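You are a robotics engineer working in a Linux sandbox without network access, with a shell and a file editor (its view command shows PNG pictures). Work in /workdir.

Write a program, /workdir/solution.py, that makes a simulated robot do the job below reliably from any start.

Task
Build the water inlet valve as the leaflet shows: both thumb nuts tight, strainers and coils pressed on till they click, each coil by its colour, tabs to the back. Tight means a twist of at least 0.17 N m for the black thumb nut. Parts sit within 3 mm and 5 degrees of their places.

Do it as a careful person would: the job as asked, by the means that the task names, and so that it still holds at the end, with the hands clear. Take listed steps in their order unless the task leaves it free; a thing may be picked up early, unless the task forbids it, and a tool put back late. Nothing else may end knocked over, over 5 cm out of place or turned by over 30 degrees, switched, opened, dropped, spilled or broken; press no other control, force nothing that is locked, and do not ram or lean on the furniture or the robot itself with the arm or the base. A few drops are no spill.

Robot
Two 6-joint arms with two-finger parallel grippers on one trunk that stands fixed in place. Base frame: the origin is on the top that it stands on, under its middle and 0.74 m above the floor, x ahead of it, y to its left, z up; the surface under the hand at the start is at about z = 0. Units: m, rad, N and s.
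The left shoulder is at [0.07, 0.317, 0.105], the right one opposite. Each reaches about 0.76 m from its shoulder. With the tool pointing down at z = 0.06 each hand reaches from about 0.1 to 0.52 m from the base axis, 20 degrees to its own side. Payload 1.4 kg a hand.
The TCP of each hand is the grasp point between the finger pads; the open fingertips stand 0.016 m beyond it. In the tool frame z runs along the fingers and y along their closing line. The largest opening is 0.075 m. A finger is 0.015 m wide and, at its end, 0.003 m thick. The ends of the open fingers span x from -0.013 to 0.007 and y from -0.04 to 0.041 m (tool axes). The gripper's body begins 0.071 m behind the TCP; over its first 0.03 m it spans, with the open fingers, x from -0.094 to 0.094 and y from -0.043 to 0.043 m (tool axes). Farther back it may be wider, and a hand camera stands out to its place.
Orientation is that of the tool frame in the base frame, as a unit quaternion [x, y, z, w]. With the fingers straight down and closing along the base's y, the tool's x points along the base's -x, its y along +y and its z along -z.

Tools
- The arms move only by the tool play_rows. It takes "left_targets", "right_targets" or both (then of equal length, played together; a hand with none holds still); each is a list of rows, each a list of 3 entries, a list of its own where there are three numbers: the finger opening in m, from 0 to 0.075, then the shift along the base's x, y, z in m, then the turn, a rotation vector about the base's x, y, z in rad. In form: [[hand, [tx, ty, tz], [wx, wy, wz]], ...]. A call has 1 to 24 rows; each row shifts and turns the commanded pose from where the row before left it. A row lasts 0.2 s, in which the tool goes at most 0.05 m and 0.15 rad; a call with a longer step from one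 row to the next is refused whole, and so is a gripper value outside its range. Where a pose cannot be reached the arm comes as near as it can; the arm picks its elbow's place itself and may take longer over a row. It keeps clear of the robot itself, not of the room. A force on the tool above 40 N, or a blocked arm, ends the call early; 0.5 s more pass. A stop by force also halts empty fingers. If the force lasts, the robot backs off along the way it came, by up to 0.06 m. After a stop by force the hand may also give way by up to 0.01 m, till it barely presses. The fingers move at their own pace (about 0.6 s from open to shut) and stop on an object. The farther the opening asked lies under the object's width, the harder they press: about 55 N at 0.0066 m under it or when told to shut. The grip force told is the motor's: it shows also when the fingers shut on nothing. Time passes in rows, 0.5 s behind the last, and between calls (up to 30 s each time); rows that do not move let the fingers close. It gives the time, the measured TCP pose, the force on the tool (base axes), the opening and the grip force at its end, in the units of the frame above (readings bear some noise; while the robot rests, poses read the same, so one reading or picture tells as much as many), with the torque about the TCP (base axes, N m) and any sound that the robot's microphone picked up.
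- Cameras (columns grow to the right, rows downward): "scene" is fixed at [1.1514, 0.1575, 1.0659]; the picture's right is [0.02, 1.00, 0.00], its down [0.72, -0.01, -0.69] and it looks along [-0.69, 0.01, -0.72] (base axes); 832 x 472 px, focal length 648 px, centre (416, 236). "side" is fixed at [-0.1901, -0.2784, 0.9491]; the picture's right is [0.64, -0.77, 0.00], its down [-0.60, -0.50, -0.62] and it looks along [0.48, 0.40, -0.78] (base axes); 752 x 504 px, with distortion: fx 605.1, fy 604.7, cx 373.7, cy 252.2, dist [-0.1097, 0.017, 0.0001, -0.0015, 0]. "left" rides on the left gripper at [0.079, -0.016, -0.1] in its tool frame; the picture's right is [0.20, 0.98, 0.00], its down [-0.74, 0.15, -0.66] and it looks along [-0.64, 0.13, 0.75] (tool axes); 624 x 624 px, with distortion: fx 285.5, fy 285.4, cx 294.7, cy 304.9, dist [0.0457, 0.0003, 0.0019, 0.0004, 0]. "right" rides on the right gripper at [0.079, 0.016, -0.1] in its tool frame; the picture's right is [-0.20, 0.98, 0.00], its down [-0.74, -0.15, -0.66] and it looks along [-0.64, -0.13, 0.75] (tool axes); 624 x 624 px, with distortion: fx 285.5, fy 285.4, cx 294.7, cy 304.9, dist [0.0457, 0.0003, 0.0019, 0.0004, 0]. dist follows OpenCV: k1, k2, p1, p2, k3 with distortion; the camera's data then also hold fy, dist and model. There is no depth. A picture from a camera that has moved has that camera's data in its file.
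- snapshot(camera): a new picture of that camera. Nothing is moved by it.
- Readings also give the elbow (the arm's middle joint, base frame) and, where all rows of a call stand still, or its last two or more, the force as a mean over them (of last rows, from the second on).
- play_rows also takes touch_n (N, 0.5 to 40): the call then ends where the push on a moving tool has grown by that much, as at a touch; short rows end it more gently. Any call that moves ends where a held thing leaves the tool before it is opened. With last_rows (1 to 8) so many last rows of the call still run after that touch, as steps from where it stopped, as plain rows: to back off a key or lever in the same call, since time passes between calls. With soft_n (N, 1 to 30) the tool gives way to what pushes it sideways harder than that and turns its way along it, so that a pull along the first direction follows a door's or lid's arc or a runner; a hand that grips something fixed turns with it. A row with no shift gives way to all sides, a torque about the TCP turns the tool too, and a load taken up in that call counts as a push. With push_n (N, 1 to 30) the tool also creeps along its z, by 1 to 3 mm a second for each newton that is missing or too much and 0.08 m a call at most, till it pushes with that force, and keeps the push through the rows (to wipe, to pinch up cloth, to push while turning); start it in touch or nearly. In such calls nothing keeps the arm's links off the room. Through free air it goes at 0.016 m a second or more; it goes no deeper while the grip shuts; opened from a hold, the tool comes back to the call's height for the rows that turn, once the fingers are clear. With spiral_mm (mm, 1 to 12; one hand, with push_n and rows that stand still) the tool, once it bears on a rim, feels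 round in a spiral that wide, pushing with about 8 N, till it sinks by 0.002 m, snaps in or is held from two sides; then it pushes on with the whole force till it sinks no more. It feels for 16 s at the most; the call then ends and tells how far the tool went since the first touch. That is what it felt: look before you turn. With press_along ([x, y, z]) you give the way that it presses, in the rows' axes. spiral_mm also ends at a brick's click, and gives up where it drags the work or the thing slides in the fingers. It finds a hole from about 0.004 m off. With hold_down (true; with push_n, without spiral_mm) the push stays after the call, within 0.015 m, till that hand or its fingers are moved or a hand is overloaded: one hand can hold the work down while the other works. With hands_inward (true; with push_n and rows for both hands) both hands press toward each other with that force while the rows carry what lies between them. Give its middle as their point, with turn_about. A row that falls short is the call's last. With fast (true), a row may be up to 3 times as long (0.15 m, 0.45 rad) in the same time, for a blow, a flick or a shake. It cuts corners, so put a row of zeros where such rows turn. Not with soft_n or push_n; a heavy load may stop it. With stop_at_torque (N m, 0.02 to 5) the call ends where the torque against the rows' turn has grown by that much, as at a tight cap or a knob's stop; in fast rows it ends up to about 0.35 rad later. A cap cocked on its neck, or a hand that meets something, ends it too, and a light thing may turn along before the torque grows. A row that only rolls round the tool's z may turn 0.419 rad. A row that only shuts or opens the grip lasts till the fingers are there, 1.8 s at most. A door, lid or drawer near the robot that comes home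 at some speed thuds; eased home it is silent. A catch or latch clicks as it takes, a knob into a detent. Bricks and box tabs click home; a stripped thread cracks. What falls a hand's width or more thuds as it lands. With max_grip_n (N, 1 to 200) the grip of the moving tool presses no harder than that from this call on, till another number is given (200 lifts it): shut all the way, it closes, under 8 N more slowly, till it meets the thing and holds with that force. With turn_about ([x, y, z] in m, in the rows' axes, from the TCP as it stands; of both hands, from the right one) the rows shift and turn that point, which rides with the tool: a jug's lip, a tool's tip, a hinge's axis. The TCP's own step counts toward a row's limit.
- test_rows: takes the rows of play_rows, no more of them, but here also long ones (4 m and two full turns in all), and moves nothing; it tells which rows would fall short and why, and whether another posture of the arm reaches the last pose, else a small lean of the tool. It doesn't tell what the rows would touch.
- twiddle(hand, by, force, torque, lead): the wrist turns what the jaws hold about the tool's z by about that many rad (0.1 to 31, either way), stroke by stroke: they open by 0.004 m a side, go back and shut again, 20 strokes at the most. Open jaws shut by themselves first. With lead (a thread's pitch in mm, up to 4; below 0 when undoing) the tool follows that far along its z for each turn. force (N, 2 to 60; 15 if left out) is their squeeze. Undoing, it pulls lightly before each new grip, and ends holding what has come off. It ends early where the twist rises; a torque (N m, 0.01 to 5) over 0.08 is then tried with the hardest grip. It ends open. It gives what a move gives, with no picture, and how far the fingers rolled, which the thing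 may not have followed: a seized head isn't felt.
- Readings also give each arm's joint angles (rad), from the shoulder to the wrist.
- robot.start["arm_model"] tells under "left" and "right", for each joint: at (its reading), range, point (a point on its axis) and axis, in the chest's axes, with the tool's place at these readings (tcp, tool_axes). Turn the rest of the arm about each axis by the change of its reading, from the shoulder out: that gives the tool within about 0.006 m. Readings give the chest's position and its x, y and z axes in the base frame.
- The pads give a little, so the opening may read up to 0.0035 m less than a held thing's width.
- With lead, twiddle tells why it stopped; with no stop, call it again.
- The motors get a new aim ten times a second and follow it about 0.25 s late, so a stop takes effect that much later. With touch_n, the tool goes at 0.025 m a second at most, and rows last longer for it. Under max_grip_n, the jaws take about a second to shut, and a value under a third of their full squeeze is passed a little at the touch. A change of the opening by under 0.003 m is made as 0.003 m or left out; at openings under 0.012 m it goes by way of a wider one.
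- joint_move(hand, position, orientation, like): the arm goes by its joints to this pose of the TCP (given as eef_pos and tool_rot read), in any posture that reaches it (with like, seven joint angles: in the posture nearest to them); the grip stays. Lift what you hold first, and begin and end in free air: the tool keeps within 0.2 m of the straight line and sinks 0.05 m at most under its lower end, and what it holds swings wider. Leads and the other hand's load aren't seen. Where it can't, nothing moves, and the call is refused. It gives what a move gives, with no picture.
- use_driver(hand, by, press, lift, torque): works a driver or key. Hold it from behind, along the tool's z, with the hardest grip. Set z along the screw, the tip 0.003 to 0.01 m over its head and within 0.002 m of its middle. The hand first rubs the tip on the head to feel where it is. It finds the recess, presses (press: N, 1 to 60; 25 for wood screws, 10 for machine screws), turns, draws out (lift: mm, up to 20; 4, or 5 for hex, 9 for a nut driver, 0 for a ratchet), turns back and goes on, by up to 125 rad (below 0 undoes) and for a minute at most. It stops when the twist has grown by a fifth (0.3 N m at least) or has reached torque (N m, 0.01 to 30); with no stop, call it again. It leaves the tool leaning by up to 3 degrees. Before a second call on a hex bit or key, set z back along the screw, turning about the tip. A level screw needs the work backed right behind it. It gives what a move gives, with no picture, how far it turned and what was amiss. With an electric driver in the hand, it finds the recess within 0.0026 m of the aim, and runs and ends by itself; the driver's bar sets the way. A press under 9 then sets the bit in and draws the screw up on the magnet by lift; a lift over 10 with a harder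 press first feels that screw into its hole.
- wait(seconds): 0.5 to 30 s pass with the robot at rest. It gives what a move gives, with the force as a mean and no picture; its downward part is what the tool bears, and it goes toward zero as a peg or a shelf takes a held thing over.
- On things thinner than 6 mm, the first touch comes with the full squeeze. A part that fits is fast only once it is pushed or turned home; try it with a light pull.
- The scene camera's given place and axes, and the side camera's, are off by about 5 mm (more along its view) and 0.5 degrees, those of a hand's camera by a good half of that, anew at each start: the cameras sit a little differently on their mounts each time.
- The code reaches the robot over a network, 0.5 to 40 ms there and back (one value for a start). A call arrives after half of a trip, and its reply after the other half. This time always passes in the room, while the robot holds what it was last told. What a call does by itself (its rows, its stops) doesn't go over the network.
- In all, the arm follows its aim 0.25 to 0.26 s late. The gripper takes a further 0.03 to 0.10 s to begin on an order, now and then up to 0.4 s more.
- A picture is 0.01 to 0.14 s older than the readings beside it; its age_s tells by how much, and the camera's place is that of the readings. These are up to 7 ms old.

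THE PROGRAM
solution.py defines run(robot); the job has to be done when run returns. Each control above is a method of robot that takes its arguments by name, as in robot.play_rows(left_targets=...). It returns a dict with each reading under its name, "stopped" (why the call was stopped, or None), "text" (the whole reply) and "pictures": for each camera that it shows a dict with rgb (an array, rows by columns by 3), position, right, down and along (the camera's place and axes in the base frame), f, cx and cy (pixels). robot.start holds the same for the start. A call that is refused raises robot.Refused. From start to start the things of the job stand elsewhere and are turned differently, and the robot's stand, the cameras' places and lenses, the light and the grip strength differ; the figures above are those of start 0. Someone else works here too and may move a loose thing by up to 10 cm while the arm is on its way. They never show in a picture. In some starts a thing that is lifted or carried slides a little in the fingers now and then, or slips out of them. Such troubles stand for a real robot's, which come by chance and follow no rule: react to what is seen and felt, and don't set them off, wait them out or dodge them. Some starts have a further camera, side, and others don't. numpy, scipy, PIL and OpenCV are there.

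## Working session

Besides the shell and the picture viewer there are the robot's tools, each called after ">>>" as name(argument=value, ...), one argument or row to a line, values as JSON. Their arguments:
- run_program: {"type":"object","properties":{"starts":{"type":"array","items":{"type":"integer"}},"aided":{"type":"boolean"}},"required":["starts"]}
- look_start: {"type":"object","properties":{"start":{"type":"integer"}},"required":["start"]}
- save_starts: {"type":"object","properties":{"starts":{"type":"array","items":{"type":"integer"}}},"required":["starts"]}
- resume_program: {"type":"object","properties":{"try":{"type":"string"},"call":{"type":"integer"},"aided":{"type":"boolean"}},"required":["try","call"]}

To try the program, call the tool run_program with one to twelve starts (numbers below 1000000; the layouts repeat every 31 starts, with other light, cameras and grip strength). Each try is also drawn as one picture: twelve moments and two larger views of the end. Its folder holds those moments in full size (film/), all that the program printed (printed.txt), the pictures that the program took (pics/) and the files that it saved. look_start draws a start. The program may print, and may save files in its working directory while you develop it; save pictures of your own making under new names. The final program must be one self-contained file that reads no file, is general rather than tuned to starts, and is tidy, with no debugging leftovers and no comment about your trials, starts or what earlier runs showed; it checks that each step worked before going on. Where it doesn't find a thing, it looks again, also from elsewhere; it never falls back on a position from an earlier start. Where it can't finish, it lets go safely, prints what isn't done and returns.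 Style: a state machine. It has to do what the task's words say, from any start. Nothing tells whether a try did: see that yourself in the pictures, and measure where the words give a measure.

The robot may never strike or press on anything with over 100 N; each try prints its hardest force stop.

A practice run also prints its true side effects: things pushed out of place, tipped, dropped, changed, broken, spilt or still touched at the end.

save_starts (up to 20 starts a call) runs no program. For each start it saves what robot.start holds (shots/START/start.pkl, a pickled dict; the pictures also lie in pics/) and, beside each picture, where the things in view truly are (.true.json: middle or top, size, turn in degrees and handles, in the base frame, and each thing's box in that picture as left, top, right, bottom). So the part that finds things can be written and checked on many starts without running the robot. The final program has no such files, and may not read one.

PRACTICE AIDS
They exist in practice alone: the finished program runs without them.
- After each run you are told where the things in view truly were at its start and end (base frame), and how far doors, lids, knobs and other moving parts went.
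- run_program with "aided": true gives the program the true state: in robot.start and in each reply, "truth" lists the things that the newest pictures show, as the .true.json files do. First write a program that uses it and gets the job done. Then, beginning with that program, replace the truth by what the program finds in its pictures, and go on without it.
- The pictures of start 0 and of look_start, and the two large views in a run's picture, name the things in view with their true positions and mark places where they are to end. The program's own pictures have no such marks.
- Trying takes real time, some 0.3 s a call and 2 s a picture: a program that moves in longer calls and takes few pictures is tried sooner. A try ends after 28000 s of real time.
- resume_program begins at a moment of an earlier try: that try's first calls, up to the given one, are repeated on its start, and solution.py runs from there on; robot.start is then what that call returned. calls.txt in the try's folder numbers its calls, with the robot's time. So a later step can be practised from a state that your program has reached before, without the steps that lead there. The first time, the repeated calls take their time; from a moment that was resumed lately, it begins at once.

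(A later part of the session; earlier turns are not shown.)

```bash
cd /workdir && cat src/g_hands.py
```

```text
# ----------------------------------------------------------------------------------- handling

LOOK = 22 * MM  # how far above a part's top the fingertips wait while the camera looks at it

# Twists in N m as they are read, which is with up to 0.15 N m of the joints' friction.  The lesser
# one counts where the pads slip on the knurl before the other is reached.
AMPLE_TWIST, LEAST_TWIST = 0.45, 0.34
ROUND_NUT = 35 * MM  # the fingers' opening between strokes
LEANS = (0, -0.23, 0.23, -0.46, 0.46, -0.69)
RIGHTING_LEANS = LEANS + (0.69, -0.6, 0.6)


@dataclass
class Grasp:
    """How an arm takes a part: the tool's heading against the part, and its lean.  Where the tool
    has to stand aside, along the closing line, one finger draws the part in as they shut."""
    arm: Arm
    kind: Kind
    heading: float
    lean: float = 0.0
    aside: float = 0.0
    spare: float = 20 * MM  # how much wider than the part the fingers open
    shallow: float = 0.0    # how much higher than usual they stay
    cost: float = 0.0

    @property
    def opening(self):
        return self.kind.width + self.spare + 2 * abs(self.aside)

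    @property
    def sweep(self):
        """Openings that the fingers pass through as they shut."""
        return [*np.arange(self.opening, 0 if self.aside else self.kind.width, -12 * MM), self.kind.width]

    def tool(self, lower=0.0):
        """The tool's pose in the part's frame."""
        R = pointing_down(self.heading, self.lean)
        height = self.kind.tips + self.shallow - lower + 4 * MM + 3 * MM * abs(self.lean)
        return pose(R, UP * height - R[:, 2] * (TIP - 4 * MM) + R[:, 1] * self.aside)

    def gets_round(self):
        """Whether the open fingers clear the part itself."""
        points = apply(self.tool(), hand_points(self.opening))
        return not self.kind.fallen or self.kind.shape.distance(points).min() > 4 * MM

    def risk(self):
        if self.kind.fallen:
            risk = 12 * max(0.25, self.righted()[0]) + 25 * min(0.5, abs(np.sin(self.heading))) * bool(self.kind.grips)
        else:
            risk = 2 * abs(self.lean) + 0.4 * abs(np.sin(2 * self.heading)) * bool(self.kind.grips)
        return risk + 3 * bool(self.aside) + 2 * (self.spare < 15 * MM) + 3 * bool(self.shallow)

    def likeness(self, other):
        """1 if another grasp puts the fingers in the same places, 2 if the whole hand."""
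        turn = self.heading - other.heading
        return (self.arm is other.arm and abs(np.sin(turn)) < 0.6) * (
            1 + (np.cos(turn) > 0 and abs(self.lean - other.lean) < 0.15))

    def righted(self):
        """The least tilt that leaning the tool over leaves a fallen part with, and that lean."""
        part = (inv(self.tool()) @ self.kind.shape.lie)[:3, :3]
        return min((tilt_of(pointing_down(0, lean) @ part), lean) for lean in RIGHTING_LEANS)


class Planner:
    """Chooses grasps, wrist turns and places that the arms can reach with the fingers clear."""

    def __init__(self, bench):
        self.bench = bench

    def cost(self, arm, tool, gaps, but=None, rise=0.012):
        """How awkward a tool pose is with these openings; None if it can't be had, also when raised by rise."""
        q = arm.joints_for(tool)
        if q is None or arm.chain.margin(q) < 0.07:
            return None
        q = arm.joints_for(shifted(tool, UP * rise), q)
        if q is None or arm.chain.margin(q) < 0.04:
            return None
        points = apply(tool, np.vstack([hand_points(gap) for gap in gaps]))
        room = self.bench.clearance(points, but)
        wrist = apply(arm.stand, arm.chain.frames(q)[2][3:]) + [0.06, 0, 0]
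        to_leaflet = self.bench.far + 0.02 - (np.vstack([points, wrist]) @ [1, 0, -0.37]).max()
        if room < 1.0 * MM or to_leaflet < 0:
            return None
        return (0.15 * abs(q[5]) + 3 * max(0.0, 0.25 - arm.chain.margin(q)) + 10 * max(0.0, 0.06 - to_leaflet)
                + max(0.0, 9 - room / MM) * (0.25 + np.hypot(*tool[:2, 2])))

    def feasible(self, arm, tool, gap, rise=0.03):
        """Asks the robot whether it gets there and has some room to correct, without meeting itself."""
        self.bench.make_room(arm)
        try:
            goal, inward = arm.reaching(tool), -7 * MM * arm.outward(tool[:3, 3])
            over = arm.reaching(shifted(tool, UP * rise), goal)
            climb = (arm.pose(arm.above(over, Bench.TRAVEL)) - arm.pose(over))[:3, 3]
            asides = [np.cross(UP, inward), -7 * MM * UP, -np.cross(UP, inward), inward]
            asides += [inward + UP * rise + climb * share for share in (0, 0.3, 0.6)]
            room = [arm.reaching(shifted(tool, aside), goal) for aside in asides]
            way = arm.route(arm.q, over, Bench.TRAVEL)
            return arm.allows(way[::-(len(way) // 16 + 1)][::-1] + [goal] + room, gap)
        except Setback:
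            return False

    def can_take(self, grasp, T):
        return self.feasible(grasp.arm, T @ grasp.tool(), grasp.opening)

    def picks(self, arm, part, leans=(0,)):
        """The grasps of a part by an arm, the best first."""
        kind, grasps = part.kind, []
        if apart(arm.base, part.position) > 0.55:
            return grasps
        cramped = len(leans) > 1 and kind is not PLATE and apart(arm.base, part.position) < 0.14
        for heading, lean, off_centre, spare, shallow in product(
                ALL_ROUND if kind.grips is None else kind.grips, leans, range(1 + cramped), (20 * MM, 11 * MM),
                range(1 + (kind.fallen or kind in COILS))):
            outward = np.sign(np.sin(arm.azimuth(part.position) - yaw_of(part.pose) - heading))
            aside = off_centre * outward * (OPEN - kind.width - spare) / 2
            grasp = Grasp(arm, kind, heading, lean, aside, spare, shallow * 5 * MM)
            cost = self.cost(arm, part.upright @ grasp.tool(), grasp.sweep, part) if grasp.gets_round() else None
            if cost is not None:
                grasp.cost = cost + grasp.risk() + 3 * sum(map(grasp.likeness, part.spurned))
                grasps.append(grasp)
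        return sorted(grasps, key=lambda grasp: grasp.cost)

    def fitting(self, grasp, seat):
        """The least awkward turn for a part so held to go into its seat: (cost, turn), or None."""
        kind, options = grasp.kind, []
        for turn in ALL_ROUND if kind.turns is None else kind.turns:
            tool = self.bench.valve @ seat.pose(turn, kind.seated + kind.slide) @ grasp.tool()
            cost = self.cost(grasp.arm, tool, [kind.width + 5 * MM], rise=kind.mouths[0] - kind.seated + 2 * MM)
            if cost is not None:
                options.append((cost + 0.3 * abs(np.cos(turn + grasp.heading)), turn, tool))
        return next(((cost, turn) for cost, turn, tool in sorted(options, key=lambda option: option[0])
                     if self.feasible(grasp.arm, tool, kind.width)), None)

    def fittings(self, seat):
        """For each heading of the builder's tool on a part that can go into the seat: (cost, turn)."""
        kind, builder = seat.kind, self.bench.builder
        if kind.grips is None:
            best = self.fitting(Grasp(builder, kind, 0.0), seat)
            return {heading: (best[0], best[1] - heading) for heading in ALL_ROUND if best}
        found = {heading: self.fitting(Grasp(builder, kind, heading), seat) for heading in kind.grips}
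        return {heading: best for heading, best in found.items() if best}

    def direct(self, part, fittings):
        """The builder's best upright grasp that leads straight into the seat, or None."""
        grasps = [grasp for grasp in self.picks(self.bench.builder, part) if grasp.heading in fittings]
        grasps.sort(key=lambda grasp: grasp.cost + fittings[grasp.heading][0])
        return next((grasp for grasp in grasps if self.can_take(grasp, part.upright)), None)

    def any_grasp(self, part):
        """The best grasp by either arm, leaning if it has to."""
        leans = RIGHTING_LEANS if part.kind.fallen else LEANS
        grasps = [grasp for arm in self.bench.arms for grasp in self.picks(arm, part, leans)]
        grasps.sort(key=lambda grasp: grasp.cost)
        return next((grasp for grasp in grasps if self.can_take(grasp, part.upright)), None)

    def poke(self, part):
        """A way to set the shut fingertips on a part's middle, corner first so as to catch in a hole; or None."""
        kind, grasps = part.kind, []
        for arm, heading, lean in product(self.bench.arms, kind.grips if kind is PLATE else ALL_ROUND, (0.3, -0.3)):
            grasp = Grasp(arm, kind, heading, lean, spare=-kind.width, shallow=kind.top - kind.tips + 3 * MM)
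            grasp.cost = self.cost(arm, part.upright @ grasp.tool(), [0.0], part)
            grasps += [] if grasp.cost is None else [grasp]
        grasps.sort(key=lambda grasp: grasp.cost - grasp.lean)
        return next((grasp for grasp in grasps if self.can_take(grasp, part.upright)), None)

    def free_places(self, kind, but, strain):
        """For each spot where a part has room round it, its poses there; the least strain first."""
        bench = self.bench
        length = kind.span + 0.014
        footprint = np.mgrid[-length:length + MM:length / 6, 0:1, 0.008:1].reshape(3, -1).T
        for on_tray, room in product((False, True), (0.045, 0.03)):
            for spot in sorted(bench.ground(), key=strain):
                if (bench.on_tray(spot) == on_tray and strain(spot) < 1
                        and all(apart(spot, other) > 0.05 for other in bench.blocked)):
                    places = [standing(spot, yaw) for yaw in ALL_ROUND]
                    yield [T for T in places if bench.clearance(apply(T, footprint), but) > room]

    def righting(self, grasp, part):
        """Where a fallen part is set down with the tool leaning the other way.  If that is not
        enough to stand it up, the arm can do the same once more there."""
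        arm, (tilt, lean) = grasp.arm, grasp.righted()
        leaning = [replace(grasp, lean=way * lean).tool() for way in ((1, -1) if tilt > 0.4 else (1,))]

        def strain(spot):
            return (0.5 * apart(spot, part.position) + 2 * max(0.0, 0.24 - apart(spot, (0, 0)))
                    + 2 * max(0.0, apart(spot, arm.base) - 0.33) + (not 0.18 < apart(spot, arm.base) < 0.42))

        def suits(T):
            return (self.bench.clearance(apply(T @ leaning[0], hand_points(grasp.opening)), part) > 6 * MM
                    and all(self.cost(arm, T @ tool, [grasp.opening], part, 0.035) is not None for tool in leaning))

        for places in self.free_places(grasp.kind, part, strain):
            places.sort(key=lambda T: abs(np.cos(yaw_of(T) + grasp.heading - arm.azimuth(T[:3, 3]))))
            for T in islice(filter(suits, places), 2):
                if all(self.feasible(arm, T @ tool, grasp.opening) for tool in leaning):
                    return T @ leaning[0] @ inv(grasp.tool())
        return None

    def strain(self, spot):
        """How ill a spot suits for handing a part over; 1 or more where it does not."""
        bench = self.bench
        return (sum(max(0.0, apart(spot, arm.base) - 0.3) for arm in bench.arms) + max(0.0, 0.17 - apart(spot, (0, 0)))
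                + (not 0.17 < apart(spot, bench.builder.base) < 0.43))

    def staging(self, grasp, part, fittings):
        """Where the part, so held, is best put down for the builder to take it into its seat."""
        kind = grasp.kind
        if kind.fallen:
            return self.righting(grasp, part)
        for places in self.free_places(kind, part, self.strain):
            options = []
            for T in places:
                cost = self.cost(grasp.arm, T @ grasp.tool(), [kind.width + 20 * MM], part)
                if cost is None:
                    continue
                next_grasps = [] if kind.grips is None else self.picks(self.bench.builder, Part(kind, T))
                onward = [g.cost + fittings[g.heading][0] for g in next_grasps if g.heading in fittings]
                if onward or kind.grips is None:
                    options.append((cost + min(onward, default=0.0), T))
            for _, T in sorted(options, key=lambda option: option[0])[:4]:
                if self.can_take(grasp, T) and self.direct(Part(kind, T), fittings):
                    return T
        return None


class Hand:
    """An arm at work on one part."""

    def __init__(self, bench, grasp):
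        self.bench, self.grasp, self.arm, self.kind = bench, grasp, grasp.arm, grasp.kind
        self.held = None   # the part's pose in the tool's frame
        self.grip_gap = 0.0

    # Taking.

    def locate(self, view, guess, close):
        """A loose part's pose as this view shows it, or None; from close up it is known quite well."""
        kind, shape = self.kind, self.bench.in_context(self.kind.shape, guess)
        doubt = [0.7 * DEG, 0.7 * DEG, 1e-4 if kind.grips is None else 10 * DEG, 5 * MM, 5 * MM, 3 * MM]

        def measure(turns):
            start = snap(view, shape, [stepped(guess, [0, 0, t * DEG, 0, 0, 0]) for t in turns], 8 if close else 22)
            return fit(view, shape, start, doubt, widths=(3, 3, 2, 2, 1.5, 1, 1))

        found = measure((0,) if kind.grips is None else (-4, 0, 4) if kind is PLATE or close else (-10, 0, 10))
        if kind in COILS and not close:
            turned = measure(range(0, 360, 10))
            found = turned if turned.quality > found.quality + 0.07 else found
        return found.pose if found.quality > (0.38 if close else 0.43) - 0.08 * kind.fallen else None

    def deeper(self, part):
        """The fingertips reach past the plate's lower face where that is off the table."""
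        return 3 * MM if self.kind is PLATE and part.position[2] > 10 * MM else 0.0

    def grasp_pose(self, part):
        return part.upright @ self.grasp.tool(self.deeper(part))

    def approach(self, part):
        """Brings the open fingers round the part; tells whether it is still turned as was planned for."""
        arm, kind, yaw = self.arm, self.kind, yaw_of(part.pose)
        arm.opening = self.grasp.opening
        rise = UP * (kind.top - kind.tips + LOOK)
        self.bench.travel(arm, arm.reaching(shifted(self.grasp_pose(part), rise)))
        self.look_at(part, close=False)
        if abs(wrap(yaw_of(part.pose) - yaw)) > 20 * DEG:
            return False
        above = shifted(self.grasp_pose(part), UP * 3 * MM)
        if not (arm.line(shifted(above, 0.6 * rise)) and arm.line(above, still=2)):
            raise Setback("the fingers were stopped on their way down")
        self.look_at(part, close=True)
        return True

    def look_at(self, part, close):
        seen = self.locate(self.bench.picture(self.arm), part.pose, close)
        if seen is None:
            raise Setback(f"the {self.kind.name} is no longer where it was")
        part.pose = seen

    def surround(self, part):
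        """Brings the open fingers to just where they are to shut; gives the tool's pose."""
< truncated lines 284-289 >
...   return self.arm.pose()
        raise Setback(f"the fingers did not get round the {self.kind.name}")

    def take(self, part):
        """Shuts the fingers on the part.  If they meet a wider bit of it, they were too low; if none, too high."""
        arm, kind = self.arm, self.kind
        for _ in range(2):
            before = self.surround(part)
            arm.grip(0.0)
            if abs(arm.gap + MM - kind.width) < (0.6 * kind.width if kind.fallen else 3.5 * MM):
                break
            part.pose = shifted(part.pose, UP * np.sign(arm.gap - kind.width) * 2.5 * MM)
            arm.grip(self.grasp.opening)
        else:
            raise Setback(f"the fingers did not close on the {kind.name}")
        self.grip_gap = arm.gap
        held = inv(before) @ part.pose
        held[1, 3] -= apply(held, self.pivot)[1]
        if kind is PLATE:
            held[:3, :3] = self.grasp.tool()[:3, :3].T
        self.held = held

    def drag(self, part):
        """Draws the part toward where there is most room; only a little if it lies high up."""
        arm = self.arm
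        ways = [rot(UP * angle)[:, 0] for angle in ALL_ROUND]
        way = max(ways, key=lambda way: self.bench.clearance(apply(part.pose, [self.pivot]) + 0.015 * way, part))
        arm.line(shifted(self.surround(part), -UP * 5 * MM), pace=0.15)
        self.bear(3)
        start = arm.pose()
        for reach in np.arange(4, 60, 4) * MM:
            moved = arm.play([arm.bearing(arm.reaching(shifted(start, way * reach), arm.q), 3)])
            if not moved or (arm.pose() - start)[:3, 3] @ way > (8 if part.position[2] > 20 * MM else 25) * MM:
                break
        arm.play([arm.q])
        arm.rise(LOOK, pace=0.3)

    def lift(self):
        """Raises the part clear of the table or of its seat, and looks at how it is held."""
        foot = self.foot()[:3, 3]
        if self.bench.over_valve(foot):
            self.arm.rise(max(0.0, self.kind.mouths[0] + 9 * MM - foot[2]), pace=0.2)
        else:
            self.arm.rise(25 * MM)
        self.check_hold()
        self.look_in_hand(self.bench.picture(self.arm), fresh=True)

    @property
    def pivot(self):
        """The point of the part that lies between the fingertips."""
        return UP * min(self.kind.tips + 4 * MM, self.kind.top / 2 + self.kind.tips / 2)

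    # Carrying.

    def holding(self):
        return self.held is not None and abs(self.arm.gap - self.grip_gap) < 2.5 * MM

    def check_hold(self):
        if not self.holding():
            raise Setback(f"the {self.kind.name} slipped out of the fingers")

    def foot(self):
        return self.arm.pose() @ self.held

    def carry(self, target, height):
        """Takes the part to the pose target, with its foot at least height over the table on the way."""
        arm = self.arm
        try:
            self.bench.travel(arm, arm.reaching(target @ inv(self.held)), height + (arm.pose() - self.foot())[2, 3])
        finally:
            self.check_hold()

    def look_in_hand(self, view, fresh=False):
        """Measures how the part sits in the fingers, and hides it for what else is looked for.
        An earlier measure stands till another one is clearly better, as when the part has slid."""
        shape, guess = self.kind.shape, view.tool @ self.held
        doubt = np.array([DEG, DEG, 1e-4 if self.kind.grips is None else 3 * DEG] + [1.5 * MM] * 3)
        wide_doubt = 3 * doubt
        if self.kind is DIAPHRAGM:  # rubber gives in the grip, so its size tells little of its distance
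            shape = shape.squashed(self.held[1, :3], (13 * MM - self.arm.gap) / (29 * MM))
            doubt[5] = 0.3 * MM
        measure = lambda guess, doubt: fit(view, shape, guess, doubt, self.pivot, (2, 1.5, 1, 1))
        known = fit(view, shape, guess, doubt / 30, self.pivot, (1,))
        found = best_of([measure(guess, doubt), measure(snap(view, shape, [guess], 7), doubt)])
        slid = lambda: found.quality > max(0.45, 1.7 * known.quality)
        if found.quality < 0.55 or slid():
            pivot = apply(self.held, self.pivot)
            swung = [view.tool @ pose(rot([0, tilt * DEG, 0]), pivot) @ shifted(self.held, -pivot)
                     for tilt in range(-32, 33, 8)]
            other = best_of([measure(snap(view, shape, [T], 20), wide_doubt) for T in swung])
            fooled = self.kind is DIAPHRAGM and not recognise(view, DIAPHRAGM, other.pose)  # by a bowl's edge
            found = other if other.quality > found.quality + 0.1 and not fooled else found
        if fresh or slid():
            self.held = inv(view.tool) @ found.pose
        view.hide(shape.hulls(), view.tool @ self.held)

    # Putting down.

    def lower(self, target):
        """Lowers the part straight onto the pose target and a little beyond; gives how far it stops short."""
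        self.arm.line(shifted(target, -UP * 1.5 * MM) @ inv(self.held), pace=0.15)
        return self.foot()[2, 3] - target[2, 3]

    def bear(self, force, q=None):
        """Presses straight down from the readings q; tells whether the arm went through with it."""
        arm = self.arm
        aim = arm.bearing(arm.q if q is None else q, force)
        return arm.play([arm.aim + (aim - arm.aim) * share for share in (1 / 3, 2 / 3, 1, 1)])

    def open(self):
        """Eases off and opens the fingers as far as there is room."""
        arm = self.arm
        arm.play([arm.q])
        roomy = lambda gap: self.bench.clearance(apply(arm.pose(), hand_points(gap))) > 2.5 * MM
        arm.grip(next(filter(roomy, self.kind.width + np.array([20, 14, 9]) * MM), self.kind.width + 5 * MM))

    def let_go(self):
        self.open()
        self.held = None
        self.arm.anchor()
        self.arm.rise(self.kind.top - self.kind.tips + LOOK, pace=0.3)

    def set_down(self, target):
        """Puts the part on the table; gives its pose there."""
        arm = self.arm
        target = shifted(target, -UP * apply(target, np.vstack(self.kind.shape.hulls()))[:, 2].min())
        self.carry(shifted(target, UP * 25 * MM), 0.1)
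        self.look_in_hand(self.bench.picture(arm))
        arm.line(shifted(target, UP * 8 * MM) @ inv(self.held))
        arm.settle(shifted(target, UP * 7 * MM) @ inv(self.held), 4 * MM, 3 * MM, 0.7 * DEG)
        if self.lower(shifted(target, -UP * 1.5 * MM)) > 11 * MM:
            self.bench.blocked.append(target[:3, 3])
            raise Setback(f"something is in the way of the {self.kind.name}")
        self.check_hold()
        placed = self.foot()
        self.let_go()
        return standing(placed[:3, 3], yaw_of(placed))

    # Fitting.

    def sight(self):
        """One picture tells both how the part is held and where the valve is; gives the valve's pose."""
        self.check_hold()
        view = self.bench.picture(self.arm)
        self.look_in_hand(view)
        if tilt_of(self.grasp.tool() @ self.held) > 10 * DEG:
            raise Setback(f"the {self.kind.name} has swung in the fingers")
        return self.bench.follow_valve(view)

    def sinking(self, depth):
        """The turn of the shoulder alone that lowers the part by depth, and the level drift it brings."""
        twist = self.arm.chain.jacobian(self.arm.link + self.arm.offset)[1][:, 1]
        way = twist[:3] + np.cross(twist[3:], (self.foot() - self.arm.pose())[:3, 3])
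        angle = -depth / way[2]
        return angle, way * angle * [1, 1, 0]

    def align(self, place):
        """Holds the part over a place on the valve till a picture shows that the shoulder alone
        will lower it in; gives that place's pose."""
        for look in range(8):
            mouth = self.sight() @ place
            error = difference(self.foot(), mouth)
            landing = error[:3] + self.sinking(error[2] + MM)[1]
            miss = np.hypot(*landing[:2]) + abs(error[5]) * self.kind.span
            if (miss < (0.5 + 0.04 * look) * MM and 0.3 * MM < error[2] < 4.5 * MM
                    and np.linalg.norm(error[3:]) < 1.5 * DEG):
                break
            goal = shifted(mouth, UP * 2.5 * MM - self.sinking(3.5 * MM)[1])
            self.arm.settle(goal @ inv(self.held), 0.3 * MM, 0.9 * MM, 0.8 * DEG,
                            0.15 * DEG if self.kind.span else 0.8 * DEG, tries=16)
            self.arm.play([self.arm.aim])
        return mouth

    def learn_from_rim(self, place):
        """A part that bears on the rim is level with it, which tells its distance from the camera."""
        rim = self.sight() @ place
        sight_line = self.held[:3, 3] - self.arm.mount[:3, 3]
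        sight_line /= (self.arm.pose()[:3, :3] @ sight_line)[2]
        rise = rim[2, 3] - self.foot()[2, 3]
        if abs(rise) < 3.5 * MM:
            self.held = shifted(self.held, sight_line * rise)

    def enter(self, mouth, place):
        """Lowers the part into the mouth by the shoulder alone; tells whether it went in."""
        arm, shoulder = self.arm, np.eye(6)[1]
        start, height = arm.q + shoulder * arm.FRICTION[1], self.foot()[2, 3] - mouth[2, 3]
        for depths in (np.linspace(-height, 5 * MM, 5), (6.5 * MM, 8 * MM)):
            arm.play([start + shoulder * self.sinking(height + depth)[0] for depth in [*depths, depths[-1]]])
            if mouth[2, 3] - self.foot()[2, 3] > 3 * MM:
                return True
        if self.kind.grips is None:
            self.learn_from_rim(place)
        arm.play([start - shoulder * (2 * arm.FRICTION[1] + self.sinking(MM)[0])] * 2)
        arm.anchor()
        return False

    def insert(self, seat, turn):
        """Takes the part through the mouths of its seat and down as far as it goes by itself."""
        kind = self.kind
        self.carry(self.bench.valve @ seat.pose(turn, kind.mouths[0] + 9 * MM), 0.1)
        mouth, self.arm.clicks = None, 0
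        for height in kind.mouths:
            if mouth is not None:
                self.arm.line(shifted(mouth, UP * (height + 6 * MM - mouth[2, 3])) @ inv(self.held), 0.15, still=2)
            for scatter in (0, 0, 0.3, 0.4, 0.5, 0.7, 0.9):
                place = shifted(seat.pose(turn, height), self.bench.chance.normal(0, scatter * MM, 3) * [1, 1, 0])
                mouth = self.align(place)
                if self.enter(mouth, place):
                    break
            else:
                raise Setback(f"the {seat} does not go in")
        rest = shifted(mouth, UP * (kind.seated + kind.slide - kind.mouths[-1]))
        short = self.lower(rest)
        if kind is not DIAPHRAGM:
            self.bear(3)
            short = self.foot()[2, 3] - rest[2, 3]
        self.check_hold()
        if short > (6 if kind.fasten == "press" else 3.5) * MM:
            raise Setback(f"the {seat} stops short")
        return rest

    def press(self):
        """Presses harder and harder till the part clicks; tells whether it did."""
        arm, q = self.arm, self.arm.q
        for force in np.arange(6, 50, 3):
            if not self.bear(force, q) or arm.clicks or arm.force[2] > 35:
                break
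        self.bear(0, q)
        return arm.clicks > 0

    def get_on_top(self, rest):
        """Lets the part go where it rests and sets the fingertips on its rim."""
        arm = self.arm
        on_top = pose(pointing_down(heading_of(arm.pose())), rest[:3, 3] + UP * (self.kind.top + TIP))
        self.open()
        arm.anchor()
        arm.line(shifted(on_top, UP * 9 * MM), pace=0.3)
        arm.settle(shifted(on_top, UP * 7 * MM), 1.0 * MM, 1.5 * MM)
        arm.grip(self.kind.width - 8 * MM)
        arm.line(shifted(on_top, -UP * MM), pace=0.15)

    # Screwing: the tool swings about the nut's axis; swing is its turn from pointing outward, clockwise.

    def swung(self, axis, swing):
        return pose(pointing_down(self.arm.azimuth(axis) - swing), axis)

    def swing(self, axis):
        return wrap(self.arm.azimuth(axis) - heading_of(self.arm.pose()))

    def arc(self, axis, end):
        start, path = self.swing(axis), [self.arm.q]
        for swing in np.linspace(start, end, int(abs(end - start) / 0.14) + 2)[1:]:
            path.append(self.arm.reaching(self.swung(axis, swing), path[-1]))
        return path[1:]

    def swing_limit(self, axis, side):
        """How far the tool can swing to that side and open there."""
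        arm, swing = self.arm, self.swing(axis)
        for limit in side * np.arange(1.6, side * swing, -0.1):
            path = self.arc(axis, limit + 0.15 * side)
            if self.roomy(axis, limit) and min(map(arm.chain.margin, path)) > 0.03 and arm.allows(path, ROUND_NUT):
                return limit
        return swing

    def roomy(self, axis, swing):
        points = apply(self.swung(axis, swing), hand_points(ROUND_NUT))
        return self.bench.clearance(points[points[:, 2] > NUT.mouths[0]]) > 4.5 * MM

    def regrip(self, axis, swing):
        """Lets the nut go and takes it again at that swing; the fingers hop, to keep off the next tube."""
        arm = self.arm
        arm.play([arm.q])
        arm.grip(ROUND_NUT)
        arm.anchor()
        hop = self.arc(axis + UP * 8 * MM, swing)
        over = arm.reaching(self.swung(axis + UP * 8 * MM, self.swing(axis)), arm.q)
        arm.follow([over, over, *hop, hop[-1], arm.reaching(self.swung(axis, swing), hop[-1])])
        arm.settle(self.swung(axis, swing), 1.5 * MM, 1.5 * MM, 2 * DEG)
        arm.grip(0.0)
        self.check_hold()

    def tighten(self, axis, limit):
        """Turns on in small steps till the twist is ample; gives the greatest twist that was read."""
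        arm, most = self.arm, 0.0
        for swing in np.arange(self.swing(axis), limit, 4 * DEG)[1:]:
            moved = arm.play([arm.reaching(self.swung(axis, swing), arm.q)] * 2)
            most = max(most, arm.torque[2])
            if most > AMPLE_TWIST or not moved:
                break
        return most

    def screw(self, rest):
        """Runs the nut down stroke by stroke and tightens it; tells whether it got tight."""
        arm = self.arm
        axis = rest[:3, 3] + UP * (TIP + 5.5 * MM - self.kind.slide)
        first, last = self.swing_limit(axis, -1), self.swing_limit(axis, 1)
        turned, twists = 0.0, []
        while turned < 70 and last - first > 0.5:
            self.regrip(axis, first)
            path = self.arc(axis, last)
            if turned < 5:
                self.bear(2)
                path = [arm.bearing(q, 2) for q in path]
            ran = arm.play(path, stop_at_torque=0.1)
            turned += max(0.5, self.swing(axis) - first)
            if not ran and turned > 15:
                starts = np.arange(min(-0.5, last - 1.2), first, -0.1)
                self.regrip(axis, next((start for start in starts if self.roomy(axis, start)), first))
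                twists.append(self.tighten(axis, min(last, 0.9)))
                if twists[-1] > AMPLE_TWIST or min([0.0, *twists][-2:]) > LEAST_TWIST:
                    return True
        return False
```

```bash
cd /workdir && cat src/f_bench.py
```

```text
# ------------------------------------------------------------------ what is known about the bench

@dataclass(eq=False)
class Part:
    """A loose part where it was last seen."""
    kind: Kind
    pose: np.ndarray
    spurned: list = field(default_factory=list)  # grasps that did not work on it
    doubted: bool = False                        # it may be gone from there

    @property
    def position(self):
        return self.pose[:3, 3]

    @property
    def upright(self):
        """The pose that it would have if it were righted about where it is gripped."""
        grip = UP * (self.kind.tips + 4 * MM)
        return standing(apply(self.pose, grip) - grip, yaw_of(self.pose))

    def covers(self, point):
        """Whether it leaves no room for another part to stand there."""
        return self.kind.shape.distance(apply(inv(self.pose), [point]))[0] < 10 * MM


@dataclass(eq=False)
class Seat:
    """A place on the valve for one part."""
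    kind: Kind
    position: np.ndarray
    done: bool = False

    def pose(self, turn=0.0, height=None):
        """The part's pose in the valve's frame: home, or with its foot at that height."""
        return standing([*self.position[:2], self.position[2] if height is None else height], turn)

    def holds(self, T):
        """Whether a part with that pose in the valve's frame is home."""
        error = difference(self.pose(), T)
        return np.linalg.norm(error[:3]) < 2.6 * MM and np.linalg.norm(error[3:]) < 4.2 * DEG

    def __str__(self):
        return f"{self.kind.name} at {self.position[0] / MM:+.0f} mm"


class Bench:
    """The arms, the valve and the loose parts, and the looking that keeps them up to date."""

    TRAVEL = 0.135  # height of the TCP at which an empty hand clears everything

    def __init__(self, robot):
        self.robot = robot
        self.arms = [Arm(robot, side) for side in ("left", "right")]
        self.builder = self.helper = self.active = None
        self.chance = np.random.default_rng(0)
        self.valve, self.valve_lost = None, False
        self.parts, self.trays, self.blocked = [], [], []
        self.seats = [Seat(kind, np.array([x * MM, y * MM, kind.seated])) for kind, x, y in LEAFLET]

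    def assembly(self, pending=False, exact=False):
        return assembled(sum(seat.done for seat in self.seats), pending, exact)

    def clearance(self, points, but=None):
        """The least distance from the points to the valve, the trays' rims and the loose parts."""
        middle = points.mean(0)
        reach = np.linalg.norm(points - middle, axis=1).max() + 0.05
        things = [(self.assembly(), self.valve, 0.13)] + [(TRAY, T, 0.19) for T in self.trays]
        things += [(p.kind.shape, p.pose, p.kind.span + 0.03) for p in self.parts if p is not but]
        return min([shape.distance(apply(inv(T), points)).min() for shape, T, size in things
                    if apart(T[:3, 3], middle) < reach + size], default=1.0)

    @property
    def far(self):
        """Where the trays end; just behind that the leaflet leans back."""
        return max([T[0, 3] + 0.13 for T in self.trays], default=TABLE[1, 0])

    def ground(self):
        """Spots where a part may be put down: on the trays and round them, well within the table's edges."""
        sides = [T[1, 3] for T in self.trays + [self.valve]]
        return np.mgrid[0.09:self.far - 0.04:0.02, min(sides) - 0.22:max(sides) + 0.23:0.02, 0:1].reshape(3, -1).T

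    def on_tray(self, point):
        return any(np.abs(apply(inv(T), point)[:2]).max() < 0.13 for T in self.trays)

    def over_valve(self, point, margin=0.0):
        return bool((np.abs(apply(inv(self.valve), point)[:2]) < np.array([0.11, 0.054]) + margin).all())

    def in_context(self, shape, T):
        """A part's shape at the pose T; on the valve, that is in the way of the view."""
        return Screened(shape, self.assembly(), shifted(self.valve, -T[:3, 3])) if self.over_valve(T[:3, 3]) else shape

    def grounded(self, view, T):
        """A pose on the table, or the one on the valve's base that the view shows in the same place."""
        raised = view.at_height(view.project(T[:3, 3]), 11 * MM)
        return pose(T[:3, :3], raised) if self.over_valve(raised) else T

    def has_room(self, kind, T):
        """Whether the core of a part with that pose would be clear of the valve."""
        corners = kind.shape.hulls()[0]
        core = (2 * corners + corners.mean(0)) / 3
        return self.assembly().distance(apply(inv(self.valve) @ T, core)).min() > 0

    def lacks(self, kind, parts):
        """Whether more parts of that kind are needed than are among these."""
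        needed = sum(seat.kind.name == kind.name and not seat.done for seat in self.seats)
        return sum(part.kind.name == kind.name for part in parts) < needed

    def note(self, found, older):
        """Lists the parts just found, and then older ones as long as any are lacking."""
        self.parts = list(found)
        for old in older:
            twins = [part for part in found if apart(part.position, old.position) < 0.02]
            if twins:
                twins[0].spurned = old.spurned
            elif not old.doubted and self.lacks(old.kind, self.parts):
                self.parts.append(old)

    # Moving about.

    def park(self, arm):
        azimuth = np.sign(arm.base[1]) * 0.6
        position = arm.base + 0.27 * np.array([np.cos(azimuth), np.sin(azimuth), 0]) + UP * 0.15
        arm.anchor()
        arm.follow(arm.route(arm.q, arm.reaching(pose(pointing_down(azimuth, 0.1), position)), self.TRAVEL))
        self.active = None

    def make_room(self, arm):
        """Only one arm at a time is away from its parking place."""
        if self.active not in (None, arm):
            self.park(self.active)

    def travel(self, arm, goal, height=TRAVEL):
        """Goes up, across and down, and comes to rest for a picture."""
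        self.make_room(arm)
        self.active = arm
        arm.anchor()
        if not arm.follow(arm.route(arm.q, goal, height), still=3):
            raise Setback(f"the {arm.side} arm was stopped on its way")

    # Pictures.

    def picture(self, arm):
        view = View(self.robot.snapshot(camera=arm.side)["pictures"][arm.side])
        view.arm, view.joints, view.tool = arm, arm.link, arm.pose()
        view.camera = view.tool @ arm.mount
        view.hide(gripper_hulls(arm.gap), view.tool)
        return view

    def viewpoints(self, arm, spots):
        """A few arm postures, others each time, from which the camera shows all the spots."""
        probe = View(self.robot.start["pictures"][arm.side])
        probe.camera = arm.mount
        probe.hide(gripper_hulls(OPEN), np.eye(4))
        around = spots + 0.022 * np.array([[1, 0, 0], [-1, 0, 0], [0, 1, 0], [0, -1, 0]])[:, None]
        options = []
        for (radius, height, lean), turn in product(((0.19, 0.15, -0.1), (0.25, 0.18, 0.02), (0.33, 0.18, 0.2)),
                                                    (-1.3, -0.65, 0, 0.65, 1.3)):
            ahead = arm.reaching(pose(pointing_down(turn, lean), arm.base + [radius, 0, height]))
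            for azimuth in np.arange(-1.6, 1.6, 0.16) + self.chance.uniform(0, 0.16):
                q = ahead + np.eye(6)[0] * azimuth * np.sign(arm.chain.axes[0, 2])
                tool = arm.pose(q)
                if apart(tool[:3, 3], (0, 0)) > 0.19 and arm.chain.margin(q) > 0.04:
                    probe.camera = tool @ arm.mount
                    rays = spots - probe.camera[:3, 3]
                    steep = np.hypot(rays[:, 0], rays[:, 1]) < -1.15 * rays[:, 2]
                    options.append((azimuth, q, steep & probe.sees(probe.project(around)).all(0)))
        chosen, unseen = [], np.ones(len(spots), bool)
        while options:
            azimuth, q, shown = options.pop(np.argmax([(shown & unseen).sum() for _, _, shown in options]))
            if (shown & unseen).sum() <= len(spots) / 500:
                break
            if arm.allows(arm.route(arm.q, q, self.TRAVEL), OPEN):
                chosen.append((azimuth, q))
                unseen &= ~shown
        return [q for _, q in sorted(chosen, key=lambda entry: entry[0] * -np.sign(arm.base[1]))]

    def survey(self, around=None, radius=0.14):
        """Pictures of all that the arms can reach, or of the ground near one point."""
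        spots = np.mgrid[0:0.461:0.02, -0.75:0.751:0.02, 0.015:1].reshape(3, -1).T
        if around is not None:
            spots = spots[np.linalg.norm(spots[:, :2] - around[:2], axis=1) < radius]
        distances = np.array([np.linalg.norm(spots - arm.base, axis=1) for arm in self.arms])
        views = []
        for arm, distance in zip(self.arms, distances):
            own = spots[(distance == distances.min(0)) & (distance > 0.075) & (distance < 0.47)]
            if len(own):
                self.make_room(arm)
                arm.opening = OPEN
                for q in self.viewpoints(arm, own):
                    self.travel(arm, q)
                    views.append(self.picture(arm))
        return views

    def calibrate_mount(self, arm, picture):
        """Finds from the fingers' outline how the camera truly sits on the gripper."""
        view, shape = View(picture), finger_shape(arm.gap)
        tool = arm.read_pose
        _, pixels, normals = shape.outline(view, tool)
        shift = best_shift(view, pixels, normals, 14)[0] / view.focal * 0.13
        mount = inv(tool) @ view.camera
        found = fit(view, shape, tool, [0.004] * 3 + [2 * MM] * 3, mount[:3, 3], (5, 4, 3, 2, 2, 1.5, 1, 1),
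                    np.r_[0, 0, 0, mount[:3, :2] @ shift])
        arm.mount = arm.fingers_mount = inv(found.pose) @ view.camera if found.quality > 0.5 else mount
        return found.quality > 0.5

    def lock_valve(self, view, guess, pending=False):
        """The valve's pose as this view shows it, or None.  If it isn't near the guess, the camera
        may point some degrees aside, so the outline is sought all round."""
        shape, eye = self.assembly(pending), view.camera[:3, 3]
        doubt = np.array([1 * DEG] * 3 + [4 * MM] * 3)
        found = fit(view, shape, guess, doubt, widths=(7, 5, 4, 3, 2, 1.5, 1, 1))
        options = []
        for turn, farther in product((-8, -4, 0, 4, 8), (-0.06, 0, 0.06)) if found.quality < 0.62 else ():
            start = shifted(stepped(guess, [0, 0, turn * DEG, 0, 0, 0]), (guess[:3, 3] - eye) * farther)
            _, pixels, normals = shape.outline(view, start)
            if len(pixels) > 60:
                shift, score = best_shift(view, pixels, normals, 60)
                swing = rot(np.cross(view.ray(pixels.mean(0)), view.ray(pixels.mean(0) + shift)))
                options.append((score, pose(swing, eye - swing @ eye) @ start))
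        for _, start in sorted(options, key=lambda option: -option[0])[:5]:
            other = fit(view, shape, start, 4 * doubt, widths=(5, 4, 4, 3, 3, 2, 2, 1.5, 1, 1))
            if other.quality > found.quality + 0.02 and other.count > 60:
                found = other
            if found.quality > 0.7:
                break
        expected = np.linalg.norm(difference(found.pose, guess) * np.repeat([1, 0.15], 3)) < 8 * MM
        if found.quality < (0.4 if expected else 0.47) or found.count < 60:
            return None
        return fit(view, self.assembly(pending, exact=True), found.pose, doubt, widths=(1.5, 1, 1)).pose

    def find_valve(self, views, pending=False):
        """Where the valve stands, as far as a camera that may point a little aside can tell; or None."""
        shape, yaws = self.assembly(pending), np.arange(72) * 5 * DEG
        candidates = [(score, guess, top.view) for top in overheads(views)
                      for score, guess in seek([top], shape, yaws, 4 * MM, count=2)]
        for _, guess, view in sorted(candidates, key=lambda candidate: -candidate[0])[:4]:
            if self.lock_valve(view, guess, pending) is not None:
                return guess
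        return None

    def follow_valve(self, view, pending=False):
        """The valve's pose as this view shows it; it is also noted as where the valve now stands."""
        valve = self.lock_valve(view, self.valve, pending)
        self.valve_lost = valve is None
        if self.valve_lost:
            raise Setback("the valve is not where it was")
        self.valve = standing([*valve[:2, 3], 0], yaw_of(valve))
        return valve

    def refind_valve(self):
        """Looks for the valve round its last place; the fingers keep what they hold."""
        spots = self.valve[:3, 3] + np.mgrid[-0.1:0.101:0.02, -0.12:0.121:0.02, 0.03:1].reshape(3, -1).T
        for q in self.viewpoints(self.builder, spots[spots[:, 0] < TABLE[1, 0]]):
            self.travel(self.builder, q, 0.15)
            view = self.picture(self.builder)
            guess = self.find_valve([view])
            if guess is not None:
                self.valve = guess
                self.follow_valve(view)
                return
        raise Setback("the valve is not to be seen")

    def in_seat(self, seat, view):
        """The pose, in the valve's frame, of the part that this view shows in or on the seat; or None."""
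        kind, valve, fits = seat.kind, self.follow_valve(view, pending=True), []
        tilts = [np.zeros(2)] + [lean * DEG * np.array([np.cos(way), np.sin(way)])
                                 for lean in {PLATE: (), DIAPHRAGM: (10, 22)}.get(kind, (8,)) for way in ALL_ROUND[::4]]
        for height, tilt in product(np.arange(kind.seated, kind.mouths[0] + 3 * MM, 3 * MM), tilts):
            place = seat.pose(0, height)
            shape = kind.shape.joined(self.assembly(), -place[:3, 3], edges=False)
            guess = valve @ stepped(place, [*tilt, 0, 0, 0, 0])
            doubt = [1.5 * DEG + np.hypot(*tilt) / 4] * 2 + [1e-4 if kind.grips is None else 5 * DEG, MM, MM, 2 * MM]
            fits.append(fit(view, shape, guess, doubt, widths=(3, 2, 2, 1.5, 1, 1)))
        home, best = fits[0], best_of(fits)
        clear = home.quality > max(0.45, best.quality - 0.12)
        if seat.holds(inv(valve) @ home.pose) and (clear or home.quality > 0.5 and recognise(view, kind, home.pose)):
            return inv(valve) @ home.pose
        T = inv(valve) @ best.pose
        likely = kind in COILS and best.quality > 0.65 or recognise(view, kind, best.pose) is kind
        return T if likely and best.quality > 0.5 and T[2, 3] > kind.seated - 2 * MM else None

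    def valve_viewpoints(self, arm, target):
        """Arm postures, well apart from each other, from which the camera shows the target."""
        toward = arm.azimuth(target)
        probe = View(self.robot.start["pictures"][arm.side])
        found = []
        for radius in (0.21, 0.27, 0.33, 0.39):
            for aside in (-0.7, -0.35, 0, 0.35, 0.7):
                for turn in (-1.4, -0.9, -0.45, 0, 0.45, 0.9, 1.4):
                    for height, lean in ((0.125, 0.0), (0.17, 0.2), (0.15, 0.4), (0.2, 0.55)):
                        azimuth = toward + aside
                        position = arm.base + [radius * np.cos(azimuth), radius * np.sin(azimuth), height]
                        tool = pose(pointing_down(azimuth + turn, lean), position)
                        probe.camera = tool @ arm.mount
                        column, row = probe.project(target)
                        if 0.17 < position[0] < 0.37 and 140 < column < 460 and 100 < row < 270:
                            q = arm.joints_for(tool)
                            if q is not None and arm.chain.margin(q) > 0.05:
                                found.append((apart(probe.camera[:3, 3], target) + 0.1 * lean, q))
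        chosen = [q for _, q in sorted(found, key=lambda entry: entry[0])[:1]]
        while found and len(chosen) < 8:
            novelty = lambda q: np.linalg.norm((q - chosen) * [2, 2, 1, 1, 1, 0.7], axis=1).min()
            chosen.append(max(found, key=lambda entry: novelty(entry[1]) - entry[0])[1])
        return chosen

    def survey_valve(self):
        """Pictures of the valve from a few sides, others each time."""
        views = []
        for q in self.chance.permutation(self.valve_viewpoints(self.builder, self.valve[:3, 3] + UP * 0.03))[:3]:
            self.travel(self.builder, q)
            views.append(self.picture(self.builder))
        return views

    def calibrate_joints(self, arm, guess):
        """Finds the joints' offsets from views of the valve, which lies flat and still; gives its pose."""
        sightings = []
        for count, q in enumerate(self.valve_viewpoints(arm, guess[:3, 3] + UP * 0.03)):
            self.travel(arm, q)
            view = self.picture(arm)
            seen = self.lock_valve(view, guess)
            if seen is None:
                if count > 1 and not sightings:
                    break
                continue
            sightings.append((arm.link + arm.FLEX * arm.chain.gravity(arm.link), inv(view.camera) @ seen))
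            guess, misfit = self.solve_offsets(arm, sightings, seen)
            if misfit > 5:
                sightings = sightings[-1:]
                guess, _ = self.solve_offsets(arm, sightings, seen)
            if len(sightings) == 5:
                break
        if len(sightings) < 2:
            raise Setback(f"the {arm.side} camera does not find the valve")
        if self.valve is not None:
            arm.stand = self.valve @ inv(guess) @ arm.stand
        return guess

    @staticmethod
    def solve_offsets(arm, sightings, guess):
        """Sets the arm's offsets and the camera's turn about the fingers; gives the valve's pose
        and the worst misfit in pixels."""
        marks = np.array([(x, y, z) for x in (-90, 90) for y, z in ((-50, 10), (15, 45), (50, 10))]) * MM

        def pixels(valve):
            p = apply(valve, marks)
            return 285 * p[:, :2] / p[:, 2:]

        def mount(x):
            return pose(rot(x[10:]), -UP * 10 * MM) @ shifted(arm.fingers_mount, UP * 10 * MM)

        def misfits(x):
            valve = standing(x[6:9], x[9])
            return np.array([pixels(inv(arm.chain.pose(q + x[:6]) @ mount(x)) @ valve) - pixels(seen)
                             for q, seen in sightings])

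        prior = np.r_[1e3, [25] * 5, 0, 0, 700, 0, [170] * 3]
        x = least_squares(lambda x: np.r_[0.6 * misfits(x).ravel(), prior * x],
                          np.r_[arm.offset, guess[:2, 3], 0, yaw_of(guess), 0, 0, 0], max_nfev=10).x
        arm.offset, arm.stand, arm.mount = x[:6], pose(None, -UP * x[8]), mount(x)
        return standing([x[6], x[7], 0], x[9]), np.abs(misfits(x)).max()
```

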